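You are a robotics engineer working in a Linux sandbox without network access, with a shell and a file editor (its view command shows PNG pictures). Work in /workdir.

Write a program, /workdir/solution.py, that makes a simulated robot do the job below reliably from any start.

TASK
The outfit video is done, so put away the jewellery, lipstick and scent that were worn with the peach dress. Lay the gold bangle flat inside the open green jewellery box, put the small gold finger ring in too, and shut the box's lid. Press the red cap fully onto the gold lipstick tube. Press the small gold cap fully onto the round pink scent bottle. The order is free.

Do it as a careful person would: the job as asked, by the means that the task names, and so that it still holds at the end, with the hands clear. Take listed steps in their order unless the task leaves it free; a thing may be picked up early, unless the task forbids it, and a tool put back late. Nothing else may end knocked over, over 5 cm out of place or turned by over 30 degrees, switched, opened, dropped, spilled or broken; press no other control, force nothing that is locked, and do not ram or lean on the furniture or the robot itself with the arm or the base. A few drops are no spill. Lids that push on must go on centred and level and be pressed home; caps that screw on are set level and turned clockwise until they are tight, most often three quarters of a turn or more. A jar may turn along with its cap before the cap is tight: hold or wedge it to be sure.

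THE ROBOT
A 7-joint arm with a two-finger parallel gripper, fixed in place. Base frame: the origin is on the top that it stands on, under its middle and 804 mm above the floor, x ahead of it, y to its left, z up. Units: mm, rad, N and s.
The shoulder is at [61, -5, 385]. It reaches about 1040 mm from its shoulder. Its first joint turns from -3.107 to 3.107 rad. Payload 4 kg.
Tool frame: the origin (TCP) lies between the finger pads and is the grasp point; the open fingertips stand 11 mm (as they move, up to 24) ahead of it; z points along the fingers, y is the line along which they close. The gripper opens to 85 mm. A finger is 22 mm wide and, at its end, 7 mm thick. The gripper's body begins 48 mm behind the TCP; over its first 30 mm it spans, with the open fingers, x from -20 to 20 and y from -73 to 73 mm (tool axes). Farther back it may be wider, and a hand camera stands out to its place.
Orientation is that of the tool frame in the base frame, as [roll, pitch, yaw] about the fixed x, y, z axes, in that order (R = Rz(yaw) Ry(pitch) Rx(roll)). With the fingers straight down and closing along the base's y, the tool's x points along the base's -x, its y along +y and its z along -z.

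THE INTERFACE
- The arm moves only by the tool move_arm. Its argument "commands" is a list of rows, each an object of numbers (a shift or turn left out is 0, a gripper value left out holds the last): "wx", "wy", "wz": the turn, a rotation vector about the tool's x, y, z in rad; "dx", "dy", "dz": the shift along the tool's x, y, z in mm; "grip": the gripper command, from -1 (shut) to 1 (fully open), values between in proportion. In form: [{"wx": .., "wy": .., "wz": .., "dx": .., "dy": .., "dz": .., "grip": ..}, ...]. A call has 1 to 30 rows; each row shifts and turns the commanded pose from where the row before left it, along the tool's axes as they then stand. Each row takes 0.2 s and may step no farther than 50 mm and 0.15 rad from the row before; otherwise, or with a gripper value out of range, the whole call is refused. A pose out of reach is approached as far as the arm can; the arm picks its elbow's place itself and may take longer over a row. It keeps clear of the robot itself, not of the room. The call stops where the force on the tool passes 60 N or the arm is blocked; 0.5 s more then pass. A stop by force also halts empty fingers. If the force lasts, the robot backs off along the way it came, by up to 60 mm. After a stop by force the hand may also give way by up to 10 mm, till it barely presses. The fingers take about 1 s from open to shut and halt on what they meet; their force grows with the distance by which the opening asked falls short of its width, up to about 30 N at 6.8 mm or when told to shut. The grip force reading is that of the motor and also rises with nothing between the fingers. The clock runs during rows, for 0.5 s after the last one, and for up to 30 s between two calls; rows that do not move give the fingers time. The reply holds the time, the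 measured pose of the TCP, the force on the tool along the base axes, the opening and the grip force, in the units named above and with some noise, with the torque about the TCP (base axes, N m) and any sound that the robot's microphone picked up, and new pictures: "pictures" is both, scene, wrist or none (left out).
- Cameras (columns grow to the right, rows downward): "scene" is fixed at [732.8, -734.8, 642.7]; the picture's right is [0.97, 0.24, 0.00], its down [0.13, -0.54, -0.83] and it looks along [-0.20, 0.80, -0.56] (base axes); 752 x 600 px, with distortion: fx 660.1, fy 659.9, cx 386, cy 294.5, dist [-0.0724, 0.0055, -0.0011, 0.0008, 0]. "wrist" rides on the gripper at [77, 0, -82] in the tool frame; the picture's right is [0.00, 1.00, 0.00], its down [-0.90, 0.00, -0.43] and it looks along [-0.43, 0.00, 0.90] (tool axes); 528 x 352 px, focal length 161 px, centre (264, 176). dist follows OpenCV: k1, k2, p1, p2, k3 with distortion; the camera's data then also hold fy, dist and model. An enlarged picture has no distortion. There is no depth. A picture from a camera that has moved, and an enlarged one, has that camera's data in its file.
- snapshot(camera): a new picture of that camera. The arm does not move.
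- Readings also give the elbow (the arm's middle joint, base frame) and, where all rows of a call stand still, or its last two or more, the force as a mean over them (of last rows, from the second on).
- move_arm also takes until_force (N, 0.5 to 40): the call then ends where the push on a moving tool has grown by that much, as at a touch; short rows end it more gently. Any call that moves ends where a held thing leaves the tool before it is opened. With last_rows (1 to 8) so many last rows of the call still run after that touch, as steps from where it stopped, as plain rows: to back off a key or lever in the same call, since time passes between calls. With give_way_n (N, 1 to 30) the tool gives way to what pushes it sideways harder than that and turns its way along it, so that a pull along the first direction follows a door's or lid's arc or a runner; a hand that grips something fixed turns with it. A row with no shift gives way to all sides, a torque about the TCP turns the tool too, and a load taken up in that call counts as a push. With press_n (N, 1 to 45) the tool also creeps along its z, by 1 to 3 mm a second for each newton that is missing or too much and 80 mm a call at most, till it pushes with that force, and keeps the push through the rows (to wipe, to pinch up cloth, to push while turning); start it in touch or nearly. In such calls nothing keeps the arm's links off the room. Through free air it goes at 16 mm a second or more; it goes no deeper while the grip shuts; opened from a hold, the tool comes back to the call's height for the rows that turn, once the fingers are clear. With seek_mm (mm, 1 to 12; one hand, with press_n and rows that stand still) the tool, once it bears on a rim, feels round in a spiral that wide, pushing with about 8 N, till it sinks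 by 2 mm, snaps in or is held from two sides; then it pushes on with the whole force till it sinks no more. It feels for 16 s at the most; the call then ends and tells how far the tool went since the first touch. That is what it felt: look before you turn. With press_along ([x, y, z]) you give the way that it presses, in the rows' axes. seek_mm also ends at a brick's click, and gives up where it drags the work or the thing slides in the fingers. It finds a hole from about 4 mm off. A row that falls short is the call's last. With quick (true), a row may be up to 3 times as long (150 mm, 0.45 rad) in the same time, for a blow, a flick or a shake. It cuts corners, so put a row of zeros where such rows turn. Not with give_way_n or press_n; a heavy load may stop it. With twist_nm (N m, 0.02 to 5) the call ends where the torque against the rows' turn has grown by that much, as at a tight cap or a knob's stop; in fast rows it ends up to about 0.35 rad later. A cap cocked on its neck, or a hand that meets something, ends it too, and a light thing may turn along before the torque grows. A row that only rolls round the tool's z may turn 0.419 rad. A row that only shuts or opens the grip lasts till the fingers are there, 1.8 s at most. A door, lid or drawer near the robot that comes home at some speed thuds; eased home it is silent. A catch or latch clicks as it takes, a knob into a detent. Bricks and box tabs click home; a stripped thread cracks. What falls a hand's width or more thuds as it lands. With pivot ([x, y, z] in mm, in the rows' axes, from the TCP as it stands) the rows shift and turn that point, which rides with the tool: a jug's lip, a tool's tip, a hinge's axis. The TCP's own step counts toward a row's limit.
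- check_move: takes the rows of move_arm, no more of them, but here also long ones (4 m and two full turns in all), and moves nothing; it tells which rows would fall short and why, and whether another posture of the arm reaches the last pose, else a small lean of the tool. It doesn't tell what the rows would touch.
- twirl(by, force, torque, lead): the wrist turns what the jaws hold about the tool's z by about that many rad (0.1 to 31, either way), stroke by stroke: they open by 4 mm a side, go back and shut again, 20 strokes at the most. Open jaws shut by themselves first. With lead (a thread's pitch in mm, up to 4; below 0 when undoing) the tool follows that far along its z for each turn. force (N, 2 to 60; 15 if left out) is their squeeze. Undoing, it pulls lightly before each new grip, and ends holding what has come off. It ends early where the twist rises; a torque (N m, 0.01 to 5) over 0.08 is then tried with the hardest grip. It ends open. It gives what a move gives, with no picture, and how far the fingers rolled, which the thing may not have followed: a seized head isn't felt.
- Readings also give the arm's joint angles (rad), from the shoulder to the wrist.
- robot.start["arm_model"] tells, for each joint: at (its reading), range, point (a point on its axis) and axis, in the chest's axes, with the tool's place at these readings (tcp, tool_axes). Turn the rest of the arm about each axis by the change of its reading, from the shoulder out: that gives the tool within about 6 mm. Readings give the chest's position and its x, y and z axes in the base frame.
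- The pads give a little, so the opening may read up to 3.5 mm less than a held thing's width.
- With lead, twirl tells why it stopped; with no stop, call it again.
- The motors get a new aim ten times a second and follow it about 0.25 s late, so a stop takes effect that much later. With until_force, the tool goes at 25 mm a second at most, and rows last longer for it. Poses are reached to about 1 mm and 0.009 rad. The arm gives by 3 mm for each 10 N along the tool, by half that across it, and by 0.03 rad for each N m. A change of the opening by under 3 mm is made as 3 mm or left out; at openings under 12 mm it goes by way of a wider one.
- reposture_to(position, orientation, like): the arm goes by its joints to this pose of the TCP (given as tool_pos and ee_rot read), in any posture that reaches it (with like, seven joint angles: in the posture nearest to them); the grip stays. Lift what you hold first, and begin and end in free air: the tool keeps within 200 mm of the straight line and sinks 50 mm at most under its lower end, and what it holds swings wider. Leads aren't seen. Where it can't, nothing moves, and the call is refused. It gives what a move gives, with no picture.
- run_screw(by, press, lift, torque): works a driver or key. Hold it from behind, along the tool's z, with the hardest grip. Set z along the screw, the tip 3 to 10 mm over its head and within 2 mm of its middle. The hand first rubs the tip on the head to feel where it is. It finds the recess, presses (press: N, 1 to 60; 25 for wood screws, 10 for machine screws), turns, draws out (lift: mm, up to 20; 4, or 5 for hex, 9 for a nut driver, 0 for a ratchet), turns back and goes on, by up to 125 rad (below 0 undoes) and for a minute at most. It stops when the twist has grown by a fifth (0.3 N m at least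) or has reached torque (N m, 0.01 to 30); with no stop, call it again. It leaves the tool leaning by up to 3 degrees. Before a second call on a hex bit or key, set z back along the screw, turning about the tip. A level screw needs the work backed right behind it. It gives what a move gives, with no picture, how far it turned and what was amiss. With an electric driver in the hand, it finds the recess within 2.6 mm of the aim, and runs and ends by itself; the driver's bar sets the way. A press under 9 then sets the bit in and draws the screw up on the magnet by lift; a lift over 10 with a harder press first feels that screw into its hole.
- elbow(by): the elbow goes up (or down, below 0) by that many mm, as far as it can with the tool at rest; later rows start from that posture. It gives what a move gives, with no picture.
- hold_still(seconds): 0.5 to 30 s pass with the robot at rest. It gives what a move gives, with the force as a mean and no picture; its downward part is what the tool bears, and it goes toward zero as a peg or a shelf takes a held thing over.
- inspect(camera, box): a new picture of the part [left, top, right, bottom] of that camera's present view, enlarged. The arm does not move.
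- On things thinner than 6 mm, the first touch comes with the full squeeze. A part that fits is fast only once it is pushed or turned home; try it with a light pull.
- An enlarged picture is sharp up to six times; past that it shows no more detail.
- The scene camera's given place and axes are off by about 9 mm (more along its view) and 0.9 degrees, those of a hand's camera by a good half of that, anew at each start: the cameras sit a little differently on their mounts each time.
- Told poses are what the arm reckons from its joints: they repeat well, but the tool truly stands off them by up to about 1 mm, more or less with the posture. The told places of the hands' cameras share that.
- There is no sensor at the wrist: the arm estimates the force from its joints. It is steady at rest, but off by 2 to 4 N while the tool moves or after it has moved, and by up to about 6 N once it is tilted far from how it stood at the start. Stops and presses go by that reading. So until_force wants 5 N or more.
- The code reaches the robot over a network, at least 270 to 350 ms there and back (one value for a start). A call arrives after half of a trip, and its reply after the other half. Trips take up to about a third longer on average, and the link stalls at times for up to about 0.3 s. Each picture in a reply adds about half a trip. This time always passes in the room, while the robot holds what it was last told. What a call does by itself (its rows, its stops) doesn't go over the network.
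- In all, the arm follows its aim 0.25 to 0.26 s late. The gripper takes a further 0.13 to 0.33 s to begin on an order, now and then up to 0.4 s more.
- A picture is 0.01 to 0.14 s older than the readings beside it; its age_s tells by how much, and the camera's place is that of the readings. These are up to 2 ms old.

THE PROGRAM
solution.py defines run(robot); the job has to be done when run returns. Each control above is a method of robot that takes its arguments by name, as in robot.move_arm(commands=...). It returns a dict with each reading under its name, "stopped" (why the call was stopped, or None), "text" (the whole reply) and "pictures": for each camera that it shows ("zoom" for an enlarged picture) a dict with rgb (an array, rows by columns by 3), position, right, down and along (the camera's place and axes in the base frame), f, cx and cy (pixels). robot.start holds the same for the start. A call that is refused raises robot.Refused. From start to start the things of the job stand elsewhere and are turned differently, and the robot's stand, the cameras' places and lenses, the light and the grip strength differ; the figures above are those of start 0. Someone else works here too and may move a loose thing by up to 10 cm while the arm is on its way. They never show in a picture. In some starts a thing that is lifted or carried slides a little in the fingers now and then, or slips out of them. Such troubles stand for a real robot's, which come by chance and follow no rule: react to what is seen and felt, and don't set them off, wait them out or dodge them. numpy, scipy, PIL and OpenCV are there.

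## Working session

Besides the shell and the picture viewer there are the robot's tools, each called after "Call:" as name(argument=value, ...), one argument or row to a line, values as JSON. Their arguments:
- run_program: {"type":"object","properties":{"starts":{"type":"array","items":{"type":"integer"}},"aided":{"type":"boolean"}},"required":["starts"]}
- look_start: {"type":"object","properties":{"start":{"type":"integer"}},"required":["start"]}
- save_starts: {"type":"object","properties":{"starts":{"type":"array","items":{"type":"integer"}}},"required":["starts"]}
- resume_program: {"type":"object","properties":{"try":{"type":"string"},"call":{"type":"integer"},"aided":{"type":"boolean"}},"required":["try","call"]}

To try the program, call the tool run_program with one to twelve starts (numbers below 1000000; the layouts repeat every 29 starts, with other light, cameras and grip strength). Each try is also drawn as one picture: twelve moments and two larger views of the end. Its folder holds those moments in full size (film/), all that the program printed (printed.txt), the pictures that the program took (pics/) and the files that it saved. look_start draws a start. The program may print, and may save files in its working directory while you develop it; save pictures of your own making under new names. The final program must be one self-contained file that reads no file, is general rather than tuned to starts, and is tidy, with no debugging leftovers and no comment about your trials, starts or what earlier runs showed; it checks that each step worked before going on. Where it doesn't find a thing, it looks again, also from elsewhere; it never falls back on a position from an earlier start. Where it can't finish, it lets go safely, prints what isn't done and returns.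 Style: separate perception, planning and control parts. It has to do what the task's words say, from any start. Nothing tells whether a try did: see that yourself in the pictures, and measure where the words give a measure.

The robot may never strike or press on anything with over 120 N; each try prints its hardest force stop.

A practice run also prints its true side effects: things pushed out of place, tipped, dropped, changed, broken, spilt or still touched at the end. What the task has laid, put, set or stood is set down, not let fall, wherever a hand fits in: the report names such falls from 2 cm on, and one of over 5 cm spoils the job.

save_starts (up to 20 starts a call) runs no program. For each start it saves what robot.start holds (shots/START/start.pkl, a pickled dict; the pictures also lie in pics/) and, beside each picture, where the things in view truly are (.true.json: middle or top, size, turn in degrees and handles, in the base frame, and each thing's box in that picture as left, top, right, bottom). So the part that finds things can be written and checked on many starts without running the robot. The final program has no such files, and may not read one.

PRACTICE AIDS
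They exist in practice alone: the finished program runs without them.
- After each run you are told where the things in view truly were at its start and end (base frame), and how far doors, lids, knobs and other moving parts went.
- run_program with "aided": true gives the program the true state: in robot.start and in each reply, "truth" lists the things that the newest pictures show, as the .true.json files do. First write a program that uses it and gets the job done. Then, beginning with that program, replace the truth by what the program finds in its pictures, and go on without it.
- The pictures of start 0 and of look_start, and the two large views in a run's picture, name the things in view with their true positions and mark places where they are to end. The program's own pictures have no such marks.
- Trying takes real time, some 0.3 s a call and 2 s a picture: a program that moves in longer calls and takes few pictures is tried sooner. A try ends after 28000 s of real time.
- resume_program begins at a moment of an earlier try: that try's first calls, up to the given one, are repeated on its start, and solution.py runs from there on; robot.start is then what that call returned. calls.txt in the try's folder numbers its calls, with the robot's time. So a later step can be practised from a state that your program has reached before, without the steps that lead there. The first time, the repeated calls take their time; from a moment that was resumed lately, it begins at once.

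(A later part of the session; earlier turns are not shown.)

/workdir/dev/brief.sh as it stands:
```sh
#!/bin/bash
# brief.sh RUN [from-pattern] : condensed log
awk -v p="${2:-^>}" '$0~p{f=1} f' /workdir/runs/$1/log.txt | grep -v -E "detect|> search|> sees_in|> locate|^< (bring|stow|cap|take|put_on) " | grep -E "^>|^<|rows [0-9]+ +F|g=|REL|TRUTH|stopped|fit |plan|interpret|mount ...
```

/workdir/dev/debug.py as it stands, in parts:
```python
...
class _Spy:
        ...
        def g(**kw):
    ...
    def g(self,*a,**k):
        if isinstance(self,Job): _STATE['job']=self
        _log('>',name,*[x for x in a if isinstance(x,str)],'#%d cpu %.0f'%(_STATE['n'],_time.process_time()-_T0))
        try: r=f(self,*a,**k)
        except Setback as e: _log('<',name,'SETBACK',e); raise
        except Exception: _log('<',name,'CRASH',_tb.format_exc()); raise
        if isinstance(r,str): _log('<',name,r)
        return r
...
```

```bash
cd /workdir && cat src/a_head.py src/b_shapes.py src/c_vision.py
```

```text
"""Put the bangle and the ring into the jewellery box, shut it, and cap the lipstick and the scent.

Parts: shapes and geometry, perception, planning, control, and the job that ties them together.
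Units are mm, rad and N; places are in the base frame unless a name says otherwise.
"""
import copy
import itertools
from contextlib import suppress
from dataclasses import dataclass, replace
from functools import cached_property, lru_cache

import cv2
import numpy as np
from scipy.optimize import least_squares
from scipy.spatial import ConvexHull, cKDTree
from scipy.spatial.transform import Rotation

UP = np.array([0.0, 0.0, 1.0])


class Setback(Exception):
    """A step did not work out; the job looks again and retries."""


# ======================================================================================
# Geometry, and the shapes of the things and of the hand
# ======================================================================================

def turn(vector):
    return Rotation.from_rotvec(vector).as_matrix()


def angle_between(a, b):
    """The size of the turn from one orientation to another."""
    return Rotation.from_matrix(a.T @ b).magnitude()


def wrap(angle):
    return (angle + np.pi) % (2 * np.pi) - np.pi


def bearing(angle):
    return np.array([np.cos(angle), np.sin(angle), 0.0])


def flat_distance(a, b):
    return float(np.hypot(a[0] - b[0], a[1] - b[1]))


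@dataclass(frozen=True)
class Pose:
    """A place and an orientation, whose columns are the axes."""
    p: np.ndarray
    R: np.ndarray

    def apply(self, points):
        return np.asarray(points) @ self.R.T + self.p

    def local(self, points):
        return (np.asarray(points) - self.p) @ self.R

    def shifted(self, by):
        return Pose(self.p + by, self.R)

    def inverse(self):
        return Pose(-self.R.T @ self.p, self.R.T)

    def __matmul__(self, other):
        return Pose(self.apply(other.p), self.R @ other.R)


ORIGIN = Pose(np.zeros(3), np.eye(3))


def level(place, yaw=0.0):
    return Pose(np.asarray(place, float), turn(UP * yaw))


def tool_pose(reading):
    return Pose(np.array(reading["tool_pos"], float), Rotation.from_euler("xyz", reading["ee_rot"]).as_matrix())


def lathe(*profile):
    """Points of a round solid about z, from its (radius, height) pairs."""
    circle = np.array([bearing(a) for a in np.linspace(0, 2 * np.pi, 40, endpoint=False)])
    return np.vstack([circle * radius + UP * height for radius, height in profile])


def block(low, high, bevel=0.0):
    """Corner points of a block with bevelled edges."""
    corners = np.array(list(itertools.product(*zip(low, high))), float)
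    inward = np.sign(corners.mean(0) - corners) * bevel
    return np.vstack([corners + inward * (1 - axis) for axis in np.eye(3)])


def hoop(radius, wire, pieces=16):
    """Convex pieces of a hoop that lies on z = 0."""
    around = np.linspace(0, 2 * np.pi, 12, endpoint=False)
    cuts = [np.outer(radius + wire * np.cos(around), bearing(a)) + np.outer(wire + wire * np.sin(around), UP)
            for a in np.linspace(0, 2 * np.pi, pieces + 1)]
    return [np.vstack(pair) for pair in zip(cuts, cuts[1:])]


BOX_HALF = np.array([54.0, 79.2])
BOX_INNER_HALF = np.array([46.0, 70.0])
BOX_HEIGHT = 50.0
BOX_FLOOR = 6.0
HINGE = np.array([55.0, 0.0, 51.0])
LID_FRONT = -62.5
LID_TOP = 59.5
LID_OPEN = np.radians(100)
LID_SHUT = 0.03           # the largest angle that is measured on a shut lid
KNOB = np.array([-40.0, 0.0, LID_TOP])
KNOB_WIDTH = 14
PAD_HALF = 11.0

BANGLE, RING, BOX = "bangle", "ring", "jewellery box"
LIPSTICK, RED_CAP, BOTTLE, GOLD_CAP = "lipstick", "red cap", "scent bottle", "gold cap"
HOOPS = (BANGLE, RING)
TALL_THINGS = (BOX, BOTTLE, LIPSTICK, RED_CAP)


@dataclass(frozen=True)
class Socket:
    """Where a cap goes: the thing that takes it, and heights on that thing."""
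    base: str
    rim: float            # where the cap's mouth meets the part that guides it
    home: float           # where the mouth is once the cap is on


SOCKETS = {RED_CAP: Socket(LIPSTICK, 45.5, 28.5), GOLD_CAP: Socket(BOTTLE, 67.5, 56.0)}

# Each thing as convex, coloured parts; its origin is the middle of its foot.
SHAPES = {
    BOX: [("green", block([*-BOX_HALF, 0], [*BOX_HALF, BOX_HEIGHT], 1.5)),
          ("green", block([LID_FRONT, -BOX_HALF[1], HINGE[2]], [*BOX_HALF, LID_TOP], 1.5)),
          ("gold", lathe((4.5, 0), (6.9, 11), (6.3, 13), (4.4, 14)) + KNOB)],
    BOTTLE: [("pink", lathe((21, 4), (23, 10), (22, 44), (19, 52))),
             ("gold", lathe((7.1, 55.1), (7.1, 66.4)))],
    LIPSTICK: [("gold", lathe((9.3, 0), (9.3, 27.9))),
               ("gold", lathe((7.5, 27.9), (7.5, 44.8))),
               ("red", lathe((5.8, 44.8), (5.8, 57.8), (0.5, 61.6)))],
    RED_CAP: [("red", lathe((9.6, 0), (9.6, 38.7), (9.1, 39.2)))],
    BANGLE: [("gold", piece) for piece in hoop(32.6, 2.8, 16)],
    GOLD_CAP: [("gold", lathe((10.5, 0), (10.5, 20.0), (10.0, 20.5)))],
    RING: [("gold", piece) for piece in hoop(10.5, 1.9, 12)],
}


@dataclass(frozen=True)
class Thing:
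    """A thing of the job at a pose. `lid` is the opening angle of the box."""
    name: str
    pose: Pose
    lid: float = LID_OPEN

    @cached_property
    def height(self):
        return max(points[:, 2].max() for _, points in SHAPES[self.name])

    @cached_property
    def radius(self):
        return max(np.hypot(points[:, 0], points[:, 1]).max() for _, points in SHAPES[self.name])

    @property
    def axis(self):
        return self.pose.R[:, 2]

    @property
    def middle(self):
        return self.pose.apply(UP * self.height / 2)

    @property
    def lid_pose(self):
        """Takes points of the shut lid to where they are now."""
        swing = turn([0, self.lid, 0])
        return self.pose @ Pose(HINGE - swing @ HINGE, swing)

    def parts(self):
        """(colour, points) of each convex part, where it is now."""
        frames = [self.pose] * len(SHAPES[self.name])
        if self.name == BOX:
            frames[1:] = [self.lid_pose] * 2
        return [(colour, frame.apply(points)) for frame, (colour, points) in zip(frames, SHAPES[self.name])]

    def blocks(self):
        """Blocks that hold the thing, as (frame, low corner, high corner); the box's leave its inside free."""
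        shapes = [points for _, points in SHAPES[self.name]]
        if self.name != BOX:
            frames = [level(np.zeros(3), np.arctan2(*points.mean(0)[1::-1])) for points in shapes]
            shapes = [frame.local(points) for frame, points in zip(frames, shapes)]
            return [(self.pose @ frame, points.min(0), points.max(0)) for frame, points in zip(frames, shapes)]
        (x, y), (inner_x, inner_y), z = BOX_HALF + 1, BOX_INNER_HALF, BOX_HEIGHT
        walls = [((-x, -y, 0), (-inner_x, y, z)), ((inner_x, -y, 0), (x, y, z)),
                 ((-x, -y, 0), (x, -inner_y, z)), ((-x, inner_y, 0), (x, y, z))]
        lid = [(self.lid_pose, points.min(0), points.max(0)) for points in shapes[1:]]
        return [(self.pose, *np.array(pair)) for pair in walls] + lid

    def landmark(self):
        """Points of the part that places the thing best in a picture."""
        return next(points for colour, points in self.parts() if colour != "pink")

    def screens(self):
        """Convex point sets with which the thing may hide others."""
        if self.name == BOX:
            return [frame.apply(block(low, high)) for frame, low, high in self.blocks()]
        return [points for _, points in self.parts()]

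    def points(self):
        return np.vstack([points for _, points in self.parts()])

    def nudged(self, by):
        """The thing shifted by[:3], turned about its middle by[3:6], and its lid swung by[6]."""
        swing = turn(by[3:6])
        pose = Pose(self.middle + by[:3] + swing @ (self.pose.p - self.middle), swing @ self.pose.R)
        return Thing(self.name, pose, self.lid + by[6])

    def shifted(self, by):
        return replace(self, pose=self.pose.shifted(by))


def fingertip(opening):
    """How far the fingertips stand ahead of the TCP."""
    return float(np.interp(opening, [0, 15, 25, 40, 60, 85], [23.9, 24.0, 23.8, 22.4, 18.8, 11.0]))


def surface(low, high, step):
    """Points on the faces of a block."""
    axes = [np.linspace(a, b, int(np.ceil((b - a) / step)) + 1) for a, b in zip(low, high)]
    grid = np.array(list(itertools.product(*axes)))
    return grid[np.any(np.isclose(grid, low) | np.isclose(grid, high), axis=1)]


@lru_cache(maxsize=None)
def hand_points(opening):
    """Points on the hand, in the tool frame."""
    tip, pad, knuckle = fingertip(opening), opening / 2, 63 + opening / 9
    finger = np.array([(11, pad, tip - 38), (11, pad, tip), (11, pad + 7.5, tip), (11, pad + 7.5, tip - 6),
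                       (11, pad + 14, tip - 9), (11, pad + 20, tip - 33), (14, pad + 32, tip - 45),
                       (20, knuckle, -56), (20, knuckle, -92)])
    edge = np.vstack([np.linspace(a, b, int(np.linalg.norm(b - a) / 6) + 2) for a, b in zip(finger, finger[1:])])
    fingers = [edge * [x, y, 1] for x in (-1, 0, 1) for y in (-1, 1)]
    body = lathe((22, -45), (30, -62), (39, -75), (39, -100), (42, -120), (49, -140), (49, -165), (49, -200))[::2]
    fittings = [surface((64, -18, -120), (108, 18, -74), 13), surface((30, -50, -167), (82, 50, -132), 20),
                surface((-60, -20, -123), (-38, 20, -85), 14)]
    return np.vstack([*fingers, body, *fittings])


def hand_screens(opening):
    """The two halves of the hand that stand in its camera's view, as convex point sets in the tool frame."""
    points = hand_points(opening)
    points = points[points[:, 2] > -70] * [1.1, 1, 1] + UP
    return [points[points[:, 1] * side >= 0] for side in (-1, 1)]


# ======================================================================================
# Perception
# ======================================================================================

# How far a colour's tint has to drop across an outline for that to count as an edge.
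EDGE_CONTRAST = {"gold": 0.13, "red": 0.2, "pink": 0.2, "green": 0.12}


class View:
    """A picture without distortion, and the camera that took it."""

    def __init__(self, rgb, pose, f, centre):
        self.rgb, self.pose, self.f, self.centre = rgb, pose, f, np.asarray(centre, float)

    @classmethod
    def of(cls, picture):
        """The view of a picture as the robot gives it."""
        rgb, f, cx, cy = picture["rgb"], picture["f"], picture["cx"], picture["cy"]
        if "dist" in picture:
            lens = np.array([[f, 0, cx], [0, picture.get("fy", f), cy], [0, 0, 1]])
            ideal = np.array([[f, 0, cx], [0, f, cy], [0, 0, 1]])
            rgb = cv2.undistort(rgb, lens, np.asarray(picture["dist"], float), None, ideal)
        axes = Rotation.from_matrix(np.column_stack([picture["right"], picture["down"], picture["along"]]))
        return cls(rgb, Pose(np.asarray(picture["position"], float), axes.as_matrix()), f, (cx - 0.5, cy - 0.5))

    @classmethod
    def joined(cls, tiles):
        """One view from equally enlarged parts of a camera's picture."""
        centre = np.max([tile.centre for tile in tiles], axis=0)
        corners = [np.round(centre - tile.centre).astype(int) for tile in tiles]
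        width, height = np.max(corners, axis=0) + tiles[0].size
        rgb = np.zeros((height, width, 3), np.uint8)
        for tile, (left, top) in zip(tiles, corners):
            rgb[top:top + tile.size[1], left:left + tile.size[0]] = tile.rgb
        return cls(rgb, tiles[0].pose, tiles[0].f, centre)

    @property
    def size(self):
        return np.array(self.rgb.shape[1::-1])

    def placed(self, pose):
        """The same picture with the camera's pose given in another frame."""
        view = copy.copy(self)
        view.pose = pose
        return view

    def project(self, points):
        local = self.pose.local(points)
        return self.centre + self.f * local[..., :2] / np.maximum(local[..., 2:], 1e-3)

    def depth(self, point):
        return self.pose.local(point)[2]

    def contains(self, pixels, margin=0):
        return np.all((pixels >= margin) & (pixels <= self.size - 1 - margin), axis=-1)

    def at_height(self, pixel, z):
        """Where the ray of a pixel comes down to a height; None if it does not."""
        ray = self.pose.R @ np.append((np.asarray(pixel) - self.centre) / self.f, 1)
        if ray[2] > -0.1 or z > self.pose.p[2]:
            return None
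        return self.pose.p + ray * (z - self.pose.p[2]) / ray[2]

    def slid(self, thing, z):
        """A thing moved along the line of sight until its middle is at a height."""
        return thing.shifted(self.at_height(self.project(thing.middle), z) - thing.middle)

    @cached_property
    def tints(self):
        """For each colour a map that grows with likeness to it, whatever the brightness."""
        light = np.log(cv2.GaussianBlur(self.rgb.astype(np.float32), (0, 0), 0.7) + 12)
        warm, yellow = light[..., 0] - light[..., 1], light[..., 1] - light[..., 2]
        return {"gold": yellow, "red": warm, "pink": warm - yellow, "green": -warm}

    @cached_property
    def colours(self):
        """For each colour a map from 0 to 1 of how surely a pixel has it."""
        def ramp(values, low, high):
            return np.clip((values - low) / (high - low), 0, 1)

        def around(values):
            small = cv2.resize(values, None, fx=1 / 8, fy=1 / 8, interpolation=cv2.INTER_AREA)
            small = cv2.medianBlur(np.clip(small * 100 + 100, 0, 255).astype(np.uint8), 25)
            return (cv2.resize(small, tuple(self.size)).astype(np.float32) - 100) / 100

        warm, yellow, pink = self.tints["red"], self.tints["gold"], self.tints["pink"]
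        return {"gold": ramp(yellow - around(yellow), 0.08, 0.26) * ramp(yellow, 0.25, 0.45) * ramp(-pink, -0.05, 0.15),
                "red": ramp(warm, 0.55, 0.8) * ramp(pink, 0.3, 0.6),
                "pink": ramp(pink, 0.25, 0.45) * ramp(-yellow, -0.2, -0.05) * ramp(warm, 0.2, 0.35),
                "green": ramp(-warm, -0.04, 0.08)}


def paint(view, thing, corner, size):
    """Masks, by colour, of the visible parts of a thing in a window of the view."""
    parts = sorted(thing.parts(), key=lambda part: -np.linalg.norm(part[1].mean(0) - view.pose.p))
    masks = {colour: np.zeros(size[::-1], np.uint8) for colour, _ in parts}
    for colour, points in parts:
        hull = cv2.convexHull(np.round((view.project(points) - corner) * 16).astype(np.int32))
        for name, mask in masks.items():
            cv2.fillConvexPoly(mask, hull, 255 * (name == colour), cv2.LINE_8, 4)
    return {colour: mask > 0 for colour, mask in masks.items()}


def stencil(view, thing):
    """Weights, by colour, that sum a colour inside a thing's outline less that around it; and their corner."""
    pixels = view.project(thing.points())
    extent = np.ptp(pixels, axis=0)
    if extent.max() < 6 or extent.max() > view.size.max():
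        return None, None
    rim = int(np.clip(0.12 * extent.min(), 2, 12))
    corner = np.floor(pixels.min(0)).astype(int) - rim - 1
    masks = paint(view, thing, corner, tuple(np.ceil(extent).astype(int) + 2 * rim + 3))
    whole = np.any(list(masks.values()), axis=0)
    near = cv2.distanceTransform((~whole).astype(np.uint8), cv2.DIST_L2, 3)
    band = (near > 1) & (near <= rim + 1)
    shares = {colour: np.sqrt(mask.sum()) for colour, mask in masks.items() if mask.any()}
    weights = {colour: (masks[colour] / masks[colour].sum() - band / band.sum()) * share / sum(shares.values())
               for colour, share in shares.items()}
    return {colour: weight.astype(np.float32) for colour, weight in weights.items()}, corner


def window(image, corner, size):
    """A part of an image, with zeros where it lies outside."""
    shift = np.float32([[1, 0, -corner[0]], [0, 1, -corner[1]]])
    return cv2.warpAffine(image, shift, (int(size[0]), int(size[1])), flags=cv2.INTER_NEAREST)


def match(view, colours, thing, reach):
    """Slide a thing level by up to `reach` pixels to where it fits the colours best: (score, thing)."""
    weights, corner = stencil(view, thing)
    if weights is None:
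        return 0.0, thing
    size = np.array(next(iter(weights.values())).shape[::-1]) + 2 * reach
    scores = sum(cv2.matchTemplate(window(colours[colour], corner - reach, size), weight, cv2.TM_CCORR)
                 for colour, weight in weights.items())
    _, score, _, best = cv2.minMaxLoc(scores)
    middle = view.at_height(view.project(thing.middle) + best - reach, thing.middle[2])
    return (0.0, thing) if middle is None else (score, thing.shifted(middle - thing.middle))


def detect(view, colours, guesses, allowed, keep=3):
    """The best places, as (score, thing), for a thing that stands in one of the guessed attitudes."""
    cell = 32
    main = colours[SHAPES[guesses[0].name][0][0]]
    mass = cv2.boxFilter(main, -1, (2 * cell, 2 * cell), normalize=False)
    found = []
    for pixel in itertools.product(*(range(cell, side + cell, 2 * cell) for side in view.size)):
        pixel = np.minimum(pixel, view.size - 1)
        if mass[pixel[1], pixel[0]] < 10:
            continue
        for guess in guesses:
            middle = view.at_height(pixel, guess.middle[2])
            if middle is not None and allowed(middle, 2 * cell * view.depth(middle) / view.f):
                score, thing = match(view, colours, guess.shifted(middle - guess.middle), cell + 4)
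                if score > 0.15:
                    found.append((score, thing))
    found = [match(view, colours, thing, 8) for _, thing in sorted(found, key=lambda hit: -hit[0])[:8 * keep]]
    best = []
    for score, thing in sorted(found, key=lambda hit: -hit[0]):
        is_new = all(flat_distance(thing.middle, other.middle) > thing.radius for _, other in best)
        if is_new and allowed(thing.middle, 0):
            best.append((score, thing))
    return best[:keep]


@dataclass
class Outline:
    """Points on the predicted outline of a thing, and the edges that the picture shows near them."""
    ends: np.ndarray      # pairs of indices into the thing's points
    along: np.ndarray     # how far each outline point lies from the first to the second
    normals: np.ndarray
    edges: np.ndarray
    seen: np.ndarray      # whether an edge was found
    trust: np.ndarray

    def misfit(self, pixels):
        points = pixels[self.ends[:, 0]] * (1 - self.along[:, None]) + pixels[self.ends[:, 1]] * self.along[:, None]
        return np.sum((points - self.edges) * self.normals, axis=1)


def find_edges(tint, points, normals, reach, contrast):
    """Along each normal, where the tint drops most clearly near the point: (offsets, found)."""
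    offsets = np.arange(-reach - 3, reach + 3.01, 0.5)
    grid = (points[:, None] + offsets[None, :, None] * normals[:, None]).astype(np.float32)
    profile = cv2.remap(tint, grid[..., 0], grid[..., 1], cv2.INTER_LINEAR, borderMode=cv2.BORDER_REPLICATE)
    drop = profile[:, :-10] - profile[:, 10:]
    slope = profile[:, 3:-7] - profile[:, 7:-3]
    offsets = offsets[5:-5]
    merit = np.minimum(slope, 2 * contrast) + 0.3 * slope
    merit *= (1 - 0.5 * (offsets / (reach + 1)) ** 2) * (drop > contrast)
    peaks = (slope[:, 1:-1] >= slope[:, :-2]) & (slope[:, 1:-1] > slope[:, 2:])
    merit = merit[:, 1:-1] * peaks
    rows, best = np.arange(len(points)), merit.argmax(1) + 1
    before, at, after = (slope[rows, best + k] for k in (-1, 0, 1))
    shift = (before - after) / np.minimum(before - 2 * at + after, -1e-6) / 2
    return offsets[best] + 0.5 * np.clip(shift, -1, 1), merit.max(1) > 0.4 * contrast


def may_hide(screen, points, view):
    """Whether a convex point set may stand between the camera and any of the points."""
    faces = ConvexHull(screen).equations
    eye, nearest = faces[:, :3] @ view.pose.p + faces[:, 3], (points @ faces[:, :3].T + faces[:, 3]).min(0)
    return view.pose.local(screen)[:, 2].min() > 5 and not np.any((eye > 0) & (nearest > -5))


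def trace(view, thing, reach, screens):
    """The Outline of a thing, left out where its own parts or the `screens` (convex point sets) hide it."""
    parts = thing.parts()
    starts = np.cumsum([0] + [len(points) for _, points in parts])
    parts += [(None, screen) for screen in screens if may_hide(screen, thing.points(), view)]
    pixels = [view.project(points) for _, points in parts]
    ranges = [np.linalg.norm(points.mean(0) - view.pose.p) for _, points in parts]
    hulls = [cv2.convexHull(p.astype(np.float32), returnPoints=False)[:, 0] for p in pixels]
    sides = []
    for p, hull in zip(pixels, hulls):
        step = p[np.roll(hull, -1)] - p[hull]
        length = np.maximum(np.linalg.norm(step, axis=1), 1e-9)
        sides.append((p[hull], step, length, step[:, ::-1] * [1, -1] / length[:, None]))
    pieces = []
    for k, (colour, _) in enumerate(parts[:len(starts) - 1]):
        first, step, length, normal = sides[k]
        total = np.append(0, np.cumsum(length))
        marks = np.arange(1.0, total[-1], max(2.5, total[-1] / 300))
        side = np.searchsorted(total, marks) - 1
        along = (marks - total[side]) / length[side]
        points = first[side] + step[side] * along[:, None]
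        shown = view.contains(points, 3)
        for j, (other, _) in enumerate(parts):
            if j != k and (other == colour or ranges[j] < ranges[k]):
                beyond = points + 1.5 * normal[side]
                shown &= np.max(beyond @ sides[j][3].T - np.sum(sides[j][0] * sides[j][3], axis=1), axis=1) > 0.3
        if shown.any():
            side, along, points = side[shown], along[shown], points[shown]
            offsets, seen = find_edges(view.tints[colour], points, normal[side], reach, EDGE_CONTRAST[colour])
            ends = np.column_stack([hulls[k][side], np.roll(hulls[k], -1)[side]]) + starts[k]
            # Glass has no crisp outline: its colour tells the bottle, but only the neck places it.
            trust = np.full(len(seen), 0.002 if colour == "pink" else 0.2)
            pieces.append((ends, along, normal[side], points + offsets[:, None] * normal[side], seen, trust))
    return Outline(*map(np.concatenate, zip(*pieces))) if pieces else None


@dataclass
class Fit:
    """A thing as fitted to some views."""
    thing: Thing
    support: float        # the share of the outline that lies on an edge, in the view where that is least


def fit(views, thing, freedom, slack, screens=()):
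    """Move a thing until its outline lies on the edges of the views.

    `freedom` is how far it may be off in each value of Thing.nudged (0 holds that value), and `slack` how
    far its outline may be off at first.
    """
    spread = np.pad(np.array(freedom, float), (0, 7 - len(freedom)))
    units = np.diag(spread)[spread > 0]
    scales = [view.f / max(view.depth(thing.middle), 20) for view in views]

    def misfits(values):
        points = thing.nudged(values @ units).points()
        return [outline.misfit(view.project(points)) for view, outline in zip(views, outlines)]

    values = np.zeros(len(units))
    for reach in [*np.geomspace(slack, 0.4, 6), 0.4]:
        reaches = [max(2.5, reach * scale) for scale in scales]
        outlines = [trace(view, thing.nudged(values @ units), pixels, screens) for view, pixels in zip(views, reaches)]
        if not all(outline and outline.seen.any() for outline in outlines):
            return Fit(thing, 0.0)
        seen = np.concatenate([outline.seen for outline in outlines])
        widths = np.repeat(reaches, [len(outline.seen) for outline in outlines]) / 3
        trust = np.concatenate([outline.trust for outline in outlines])[seen]
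        for _ in range(3):
            errors, *probes = [(np.concatenate(misfits(values + step)) / widths)[seen]
                               for step in [0, *1e-3 * np.eye(len(values))]]
            slopes = (np.column_stack(probes) - errors[:, None]) / 1e-3
            weights = trust / (1 + errors ** 2)
            normal = slopes.T @ (slopes * weights[:, None]) + np.eye(len(values))
            values = values - np.linalg.solve(normal, slopes.T @ (weights * errors) + values)
    support = min(np.average(outline.seen & (np.abs(errors) < max(1.5, 0.7 * scale)), weights=outline.trust)
                  for outline, errors, scale in zip(outlines, misfits(values), scales))
    return Fit(thing.nudged(values @ units), float(support))
```

```bash
cd /workdir/runs/028_start124 && python -c "
import cv2,numpy as np,glob
names=['o340_iredcap','o353_redcap','o365_iredcap','o371_iredcap','o388_redcap','o391_redcap','o401_redcap','o403_redcap']+[g[:-4] for g in sorted(glob.glob('o55[7-9]_i*')+glob.glob('o56*_i*')+glob.glob('o579*')+glob.glob('o582*'))]
ims=[]
for n in names[:12]:
    im=cv2.imread(n+'.jpg'); s=360/max(im.shape[:2]); im=cv2.resize(im,None,fx=s,fy=s); c=np.zeros((360,360,3),np.uint8); c[:im.shape[0],:im.shape[1]]=im; cv2.putText(c,n,(5,20),0,0.6,(255,255,255),2); ims.append(c)
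while len(ims)%4: ims.append(np.zeros((360,360,3),np.uint8))
cv2.imwrite('/tmp/m.png',np.vstack([np.hstack(ims[i:i+4]) for i in range(0,len(ims),4)]))
"; cat /workdir/src/d_cameras.py
```

```text
def guesses_for(name, z, lids=(LID_OPEN,)):
    """The attitudes in which a thing may stand on a surface at height z."""
    if name == BOX:
        return [Thing(name, level(UP * z, yaw), lid) for yaw in np.radians(np.arange(0, 360, 15)) for lid in lids]
    return [Thing(name, level(UP * z))]


def fallen_guesses(name, z, box):
    """The attitudes in which a thing may have come to rest after a fall; `box` is the box, if near."""
    def resting(R, height):
        thing = Thing(name, Pose(np.zeros(3), R))
        return thing.shifted(UP * (height - thing.points()[:, 2].min()))

    if name in SOCKETS:
        attitudes = [np.eye(3)] + [turn(bearing(yaw) * np.pi / 2) for yaw in np.radians(np.arange(0, 180, 15))]
        heights = (0, BOX_FLOOR if box.lid > LID_SHUT else LID_TOP) if box else (0,)
        return [resting(R, z + height) for R in attitudes for height in heights]
    guesses = [resting(np.eye(3), z + height) for height in (0, BOX_FLOOR, 16, 27, 38, BOX_HEIGHT)]
    if box:
        guesses += [resting(turn(box.pose.R @ bearing(side) * lean), z + BOX_FLOOR / 2)
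                    for side in np.radians((0, 90, 180, 270)) for lean in (0.65, 1.0)]
    return guesses


def within_reach(point, margin=0.0):
    """Whether a place lies on the part of the table that the arm works on."""
    distance = flat_distance(point, SHOULDER)
    slack = margin / max(distance, 1.0)
    return 140 - margin < distance < 1090 + margin and -0.9 - slack < azimuth(point) < 2.15 + slack


def unexplained(view, others):
    """The view's colour maps without what the other things account for."""
    colours = {colour: likeness.copy() for colour, likeness in view.colours.items()}
    for other in others:
        if view.pose.local(other.points())[:, 2].min() > 20:
            spread = 2 * int(np.ceil(4 * view.f / view.depth(other.middle))) + 1
            for colour, mask in paint(view, other, np.zeros(2), tuple(view.size)).items():
                colours[colour][cv2.dilate(mask.astype(np.uint8), np.ones((spread, spread))) > 0] = 0
    return colours


def candidates(view, guesses, others, allowed=within_reach):
    """Where a thing may be in a view, the likeliest place first."""
    return [thing for score, thing in detect(view, unexplained(view, others), guesses, allowed) if score > 0.3]


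def survey(view, z):
    """For each thing its candidates in one view; each thing's best accounts for its colours."""
    found = {}
    for name in SHAPES:
        found[name] = candidates(view, guesses_for(name, z), [things[0] for things in found.values() if things])
    return found


def skew_of(view, things):
    """By how much, over its focal length, a view shows the things beside where they are."""
    shifts = []
    for thing in things:
        score, matched = match(view, view.colours, thing, int(35 * view.f / view.depth(thing.middle)))
        if score > 0.4:
            shifts.append(view.project(matched.middle) - view.project(thing.middle))
    return np.median(shifts, axis=0) / view.f if shifts else None


def displaced(view, thing, others):
    """The thing at another place nearby, if a view plainly shows it there rather than at its own; else None."""
    colours, scale = unexplained(view, others), view.f / view.depth(thing.middle)
    (here, _), (there, moved) = (match(view, colours, thing, int(reach * scale)) for reach in (12, 115))
    return moved if there > max(0.36, here + 0.22) and flat_distance(moved.middle, thing.middle) < 130 else None


def screens_of(things):
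    """Point sets of the box's walls and lid, which may hide other things."""
    return [screen for thing in things if thing.name == BOX for screen in thing.screens()]


def shown_share(view, screens, points):
    """The share of the points that a view would show past the screens."""
    hulls = [cv2.convexHull(view.project(screen).astype(np.float32)) for screen in screens]
    pixels = view.project(points)
    free = [all(cv2.pointPolygonTest(hull, pixel, False) < 0 for hull in hulls) for pixel in pixels.tolist()]
    return np.mean(view.contains(pixels) & free)


def rate(views, thing, others, slack, height_slack, tilt_slack=0.0):
    """The thing fitted to the views near where it is thought to be, and a merit that is over 0 if it is there."""
    view = views[-1]
    reach = int(slack * view.f / view.depth(thing.middle)) + 1
    score, matched = match(view, unexplained(view, others), thing, reach)
    if thing.name == BOX:
        result = fit(views, matched, (8, 8, height_slack, 0, 0, 0.1, 0.1), 10)
        return min(result.support - 0.4, score - 0.25), result.thing
    freedom = (4, 4, height_slack, tilt_slack, tilt_slack, 0.2 * (abs(thing.axis[2]) < 0.95))
    result = fit(views, matched if score > 0.25 else thing, freedom, 3, screens_of(others))
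    return min(3 * (result.support - 0.5), result.support + score - 0.85), result.thing


def confirm(views, thing, others, slack, height_slack):
    """The thing fitted to the views; None if they do not show it near where it is thought to be."""
    merit, fitted = rate(views, thing, others, slack, height_slack)
    return fitted if merit > 0 else None


def is_unmoved(view, thing, screens, tolerance):
    """Whether what the view shows of a thing past the screens lies where it should."""
    result = fit([view], thing, (2, 2, 0.5, 0, 0, 0.02 * (thing.name == BOX)), 1.5 * tolerance, screens)
    is_seen = result.support > (0.3 if thing.name == BOX else 0.45)
    return is_seen and flat_distance(result.thing.middle, thing.middle) < tolerance


def hollowness(view, cap, height):
    """How much darker the end of a cap at that height is in its middle than at its rim, and how squarely it is seen."""
    def brightness(*radii):
        pixels = view.project(cap.pose.apply(lathe(*((radius, height) for radius in radii))))[None].astype(np.float32)
        return np.median(cv2.remap(view.rgb.max(axis=2), pixels[..., 0], pixels[..., 1], cv2.INTER_LINEAR))

    toward = view.pose.p - cap.middle
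    facing = cap.axis @ toward / np.linalg.norm(toward) * (1 if height else -1)
    return 1 - brightness(3, 5, 6.5) / (max(brightness(cap.radius - 0.7), brightness(cap.radius - 1.2)) + 1.0), facing


def interpret(views, place, guesses, others):
    """How a fallen thing lies near a place, of all the guesses; None if none fits the views."""
    def rated(guess):
        height_slack, tilt_slack = (3, 0.2) if guess.name in HOOPS else (0.5, 0)
        placed = views[-1].slid(guess.shifted(place - guess.middle), guess.middle[2])
        return rate(views, placed, others, 12, height_slack, tilt_slack)

    merit, thing = max(map(rated, guesses), key=lambda pair: pair[0])
    if merit <= 0:
        return None
    if thing.name in HOOPS and thing.axis[2] > np.cos(0.14):
        thing = Thing(thing.name, level(thing.middle - UP * thing.height / 2))
    if thing.name in SOCKETS:
        ends = [(*hollowness(view, thing, height), height) for view in views for height in (0, thing.height)]
        hollow, _, height = max(ends, key=lambda end: end[1])
        if (hollow > 0.25) == (height > 0):
            thing = thing.nudged(np.concatenate([np.zeros(3), np.pi * thing.pose.R[:, 0], [0]]))
    return thing


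def outline_shift(view, thing, other):
    """How far apart the outlines of a thing at two poses are, across the line of sight."""
    ways = np.array([bearing(angle)[:2] for angle in np.linspace(0, 2 * np.pi, 12, endpoint=False)])
    first, second = ((view.project(each.points()) @ ways.T).max(0) for each in (thing, other))
    return np.abs(first - second).max() * view.depth(thing.middle) / view.f


def clutter_in(view, z, known, hand):
    """Places on the table at which the view shows edges that neither the known things nor the hand explain."""
    scale = view.f / max(view.pose.p[2] - z, 50)
    light = np.log(cv2.GaussianBlur(view.rgb.astype(np.float32), (0, 0), max(1.0, 1.2 * scale)) + 12)
    slope = np.hypot(*np.gradient(light, axis=(0, 1))).max(axis=2) * scale
    explained = np.zeros(slope.shape, np.uint8)
    for thing in known:
        if view.pose.local(thing.points())[:, 2].min() > 20:
            for mask in paint(view, thing, np.zeros(2), tuple(view.size)).values():
                explained[mask] = 1
    for point in hand[view.pose.local(hand)[:, 2] > 20]:
        pixel = np.round(view.project(point)).astype(int).tolist()
        cv2.circle(explained, pixel, int(view.f * 5 / view.depth(point)), 1, -1)
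    spread = 2 * int(7 * scale) + 1
    rows, columns = np.nonzero((slope > 0.035) & (cv2.dilate(explained, np.ones((spread, spread))) == 0))
    every = max(1, len(rows) // 1500)
    places = [view.at_height(pixel, z) for pixel in zip(columns[::every], rows[::every])]
    return np.array([place[:2] for place in places if place is not None]).reshape(-1, 2)


def solve_mount(sightings, point):
    """From (view, pixel) pairs of one point: how the camera sits off its told pose, the point, the misses."""
    spread = np.array([30, 30, 10, 5, 5, 8, 0.01, 0.01, 0.01])

    def unpack(values):
        shift, place, twist = np.split(values * spread, 3)
        return Pose(place, turn(twist)), point + shift

    def misses(values):
        mount, moved = unpack(values)
        return np.array([(view.placed(view.pose @ mount).project(moved) - pixel) * view.depth(point) / view.f
                         for view, pixel in sightings])

    values = np.zeros(9)
    for tolerance in (2.0, 0.3):
        values = least_squares(lambda v: np.append(misses(v) / tolerance, v), values, loss="cauchy").x
    return *unpack(values), np.linalg.norm(misses(values), axis=1)


class Cameras:
    """Takes pictures and hands them on as Views, with the hand camera's measured mount allowed for."""

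    def __init__(self, robot):
        self.robot = robot
        self.whole = {name: View.of(picture) for name, picture in robot.start["pictures"].items()}
        self.told_seat = tool_pose(robot.start).inverse() @ self.whole["wrist"].pose
        self.mount = ORIGIN
        self.scene_skew = None

    @property
    def seat(self):
        """The hand camera's pose in the tool frame."""
        return self.told_seat @ self.mount

    def prospect(self, tool):
        """The hand camera's whole field of view with the tool at a pose, for planning."""
        return self.whole["wrist"].placed(tool @ self.seat)

    def enlarged(self, camera, corner, size):
        box = [int(value) for value in (*corner, *(corner + size))]
        view = View.of(self.robot.inspect(camera=camera, box=box)["pictures"]["zoom"])
        return view.placed(view.pose @ self.mount) if camera == "wrist" else view

    def overview(self, camera):
        """All that a camera sees, in finer detail than its plain picture."""
        whole = self.whole[camera].size
        part = np.round(whole * 0.55).astype(int)
        corners = itertools.product(*((0, rest) for rest in whole - part))
        return View.joined([self.enlarged(camera, np.array(corner), part) for corner in corners])

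    def glance(self):
        """The scene camera's plain picture, with its measured skew allowed for."""
        view = View.of(self.robot.snapshot(camera="scene")["pictures"]["scene"])
        return View(view.rgb, view.pose, view.f, view.centre + self.scene_skew * view.f)

    def close_up(self, tool, point, radius):
        """The hand camera's view of a ball about a point, with the tool standing at `tool`."""
        whole = self.prospect(tool)
        share = np.clip(2.3 * whole.f * radius / max(whole.depth(point), 20) / whole.size[1], 1 / 6, 1)
        size = np.round(whole.size * share).astype(int)
        return self.enlarged("wrist", np.clip(np.round(whole.project(point) - size / 2), 0, whole.size - size), size)
```

View /tmp/m.png

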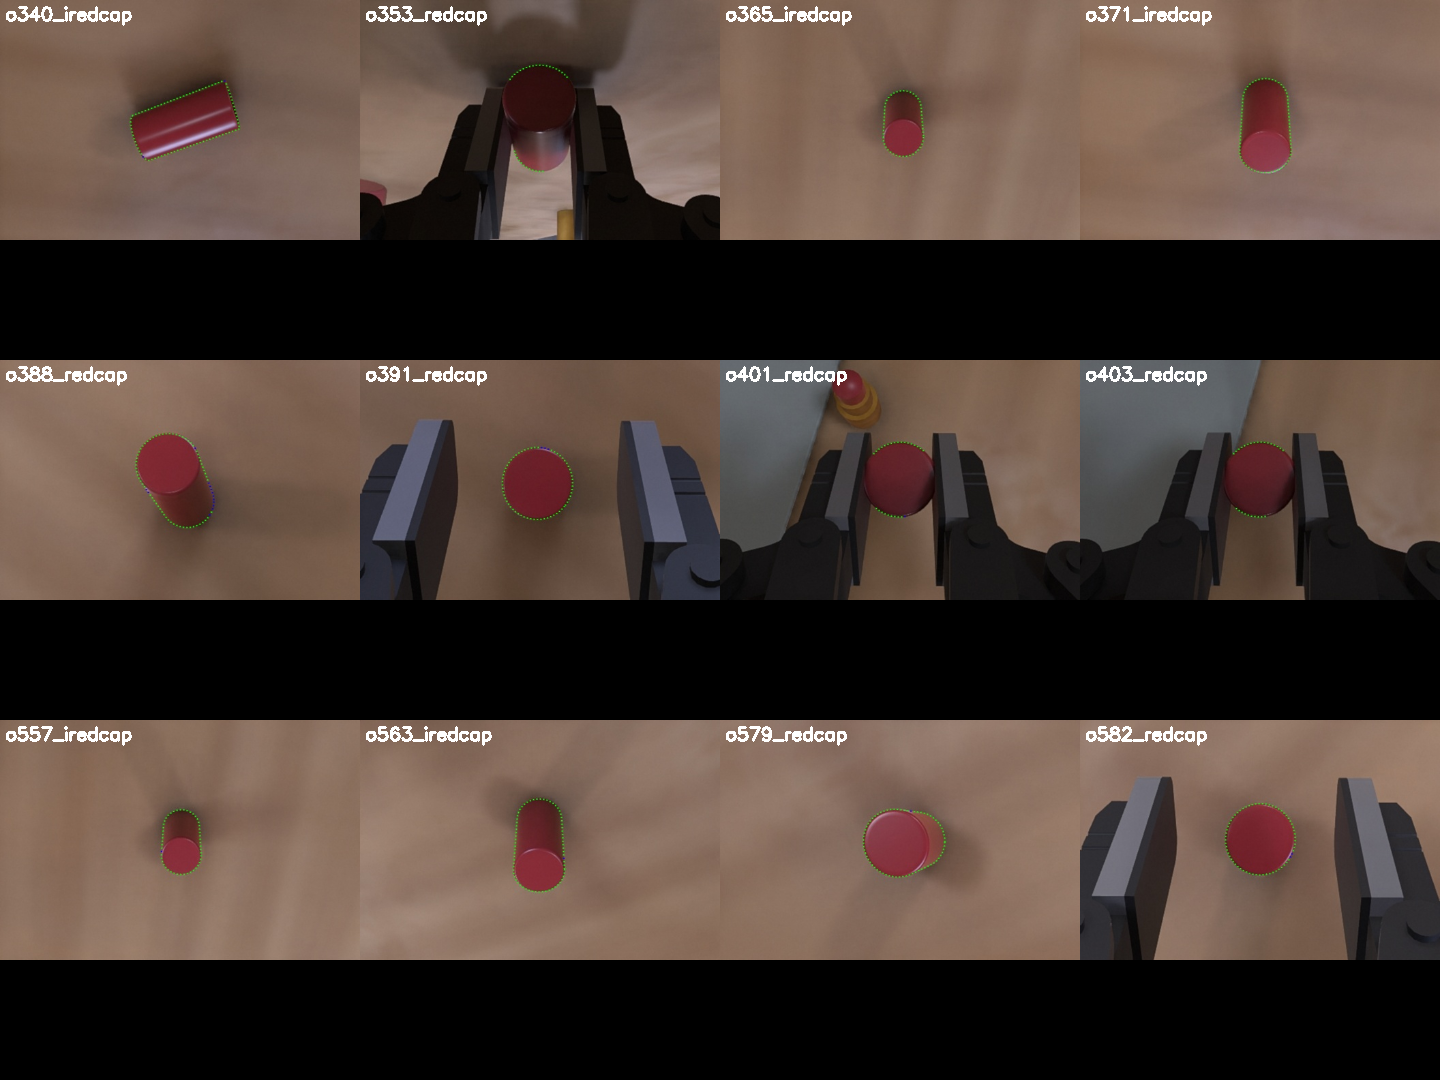

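```bash
cd /workdir && for d in runs/02[3-8]_start*; do r=$(grep -c "< press rim" $d/log.txt); h=$(grep -c "< press home" $d/log.txt); s=$(grep -c "< press stuck" $d/log.txt); echo -n "$(basename $d | sed 's/start//'):$r/$h/$s "; done; echo; grep -h "SETBACK" runs/02[4-8]_start*/log.txt | grep -E "^< (stow|cap|shut_lid|get_bearings|withdraw)" | sed 's/[0-9]\+/N/g' | sort | uniq -c | sort -rn; dev/brief.sh 028_start124 "cap red cap" | cut -c1-200 | tail -n 22 | grep -vE "INHAND|plan plan_"
```

```text
023_29:0/2/0 023_30:0/2/0 023_31:0/2/0 023_32:0/2/0 023_33:0/2/0 023_36:0/2/0 023_37:1/2/0 023_44:1/2/0 023_51:0/2/0 023_52:0/2/0 023_55:0/2/0 023_56:0/2/0 024_100:0/2/0 024_101:1/2/0 024_102:2/2/0 024_103:0/2/0 024_104:0/2/0 024_105:0/2/0 024_106:2/2/0 024_107:0/2/0 024_108:0/2/0 024_109:0/2/0 024_110:0/0/0 024_111:0/2/0 025_103:2/2/0 025_110:0/2/0 025_112:0/2/0 025_113:0/2/0 025_114:0/2/0 025_115:0/2/0 025_116:1/2/0 025_117:0/2/0 025_118:0/2/0 025_119:4/2/0 025_120:0/2/0 025_121:0/2/0 026_103:0/0/0 026_107:0/0/0 026_108:0/0/0 027_103:0/0/0 027_108:0/0/0 028_122:0/2/0 028_123:0/2/0 028_124:11/2/0 028_125:0/2/0 028_126:0/2/0 028_127:0/2/0 028_128:0/2/0 028_129:0/2/0 028_130:0/2/0 028_131:0/2/0 028_132:0/2/0 028_133:0/2/0 
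     22 < stow SETBACK the hand cannot take the ring as it lies
     14 < cap SETBACK the scent bottle is not where it was
     12 < cap SETBACK the red cap is not where it was
     10 < stow SETBACK the arm stopped in row N: the held thing left the tool; the commanded pose is now the measured one
      2 < stow SETBACK the ring slipped out
      2 < cap SETBACK the hand cannot take the red cap as it lies
      2 < cap SETBACK the arm stopped in row N: the held thing left the tool; the commanded pose is now the measured one
      1 < stow SETBACK the ring is not where it was
      1 < cap SETBACK the red cap catches on the rim
< press rim
 #722 TRUTH red lipstick [958.0, 91.0, 31.0] (#721) -> [956.0, 90.0, 32.0] tilt 4
 #723 TRUTH red lipstick [956.0, 90.0, 32.0] (#722) -> [958.0, 91.0, 32.0] tilt 0
> press #727
< press rim
> press #741
< press rim
> press #754
 #772 t 1239.7 rows 1 [950.4, 91.4, 66.6] [3.141, -0.696, -0.009] f [1.3, -0.9, 11.1] w 19.2 snap 
< press home
 #776 t 1244.8 rows 1 g=-0.36 [950.1, 91.4, 66.9] [-3.14, -0.698, 0.0] f [1.2, -0.9, 1.3] w 27.3 
> seated red cap #777
 #782 fit red cap 2 sup 0.86 [959.03 91.62 29.5 ] moved [0.17 0.16 0.14] ERR [1.03 0.62 0.1 ] tilt 0
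 #782 fit red cap 2 sup 0.86 [959.03 91.63 29.51] moved [ 0.17 0.16 -3.84] ERR [1.03 0.63 0.11] tilt 0
 #782 fit red cap 2 sup 0.86 [959.03 91.63 29.52] moved [ 0.17 0.16 -7.83] ERR [1.03 0.63 0.12] tilt 0
 #782 fit red cap 2 sup 0.86 [959.02 91.63 29.53] moved [ 0.16 0.16 -11.83] ERR [1.02 0.63 0.13] tilt 0
 #782 fit red cap 2 sup 0.27 [959.02 91.61 41.79] moved [ 0.16 0.14 -3.57] ERR [ 1.02 0.61 12.39] tilt 0
 #782 fit red cap 2 sup 0.24 [959.02 91.6 45.75] moved [ 0.16 0.13 -3.6 ] ERR [ 1.02 0.6 16.35] tilt 0
 #782 fit red cap 2 sup 0.20 [959. 91.58 50.41] moved [ 0.14 0.11 -2.94] ERR [ 1. 0.58 21.01] tilt 0
 #782 fit red cap 2 sup 0.18 [959.02 91.59 54.42] moved [ 0.16 0.12 -2.94] ERR [ 1.02 0.59 25.02] tilt 0
> withdraw #782
> withdraw #782
```

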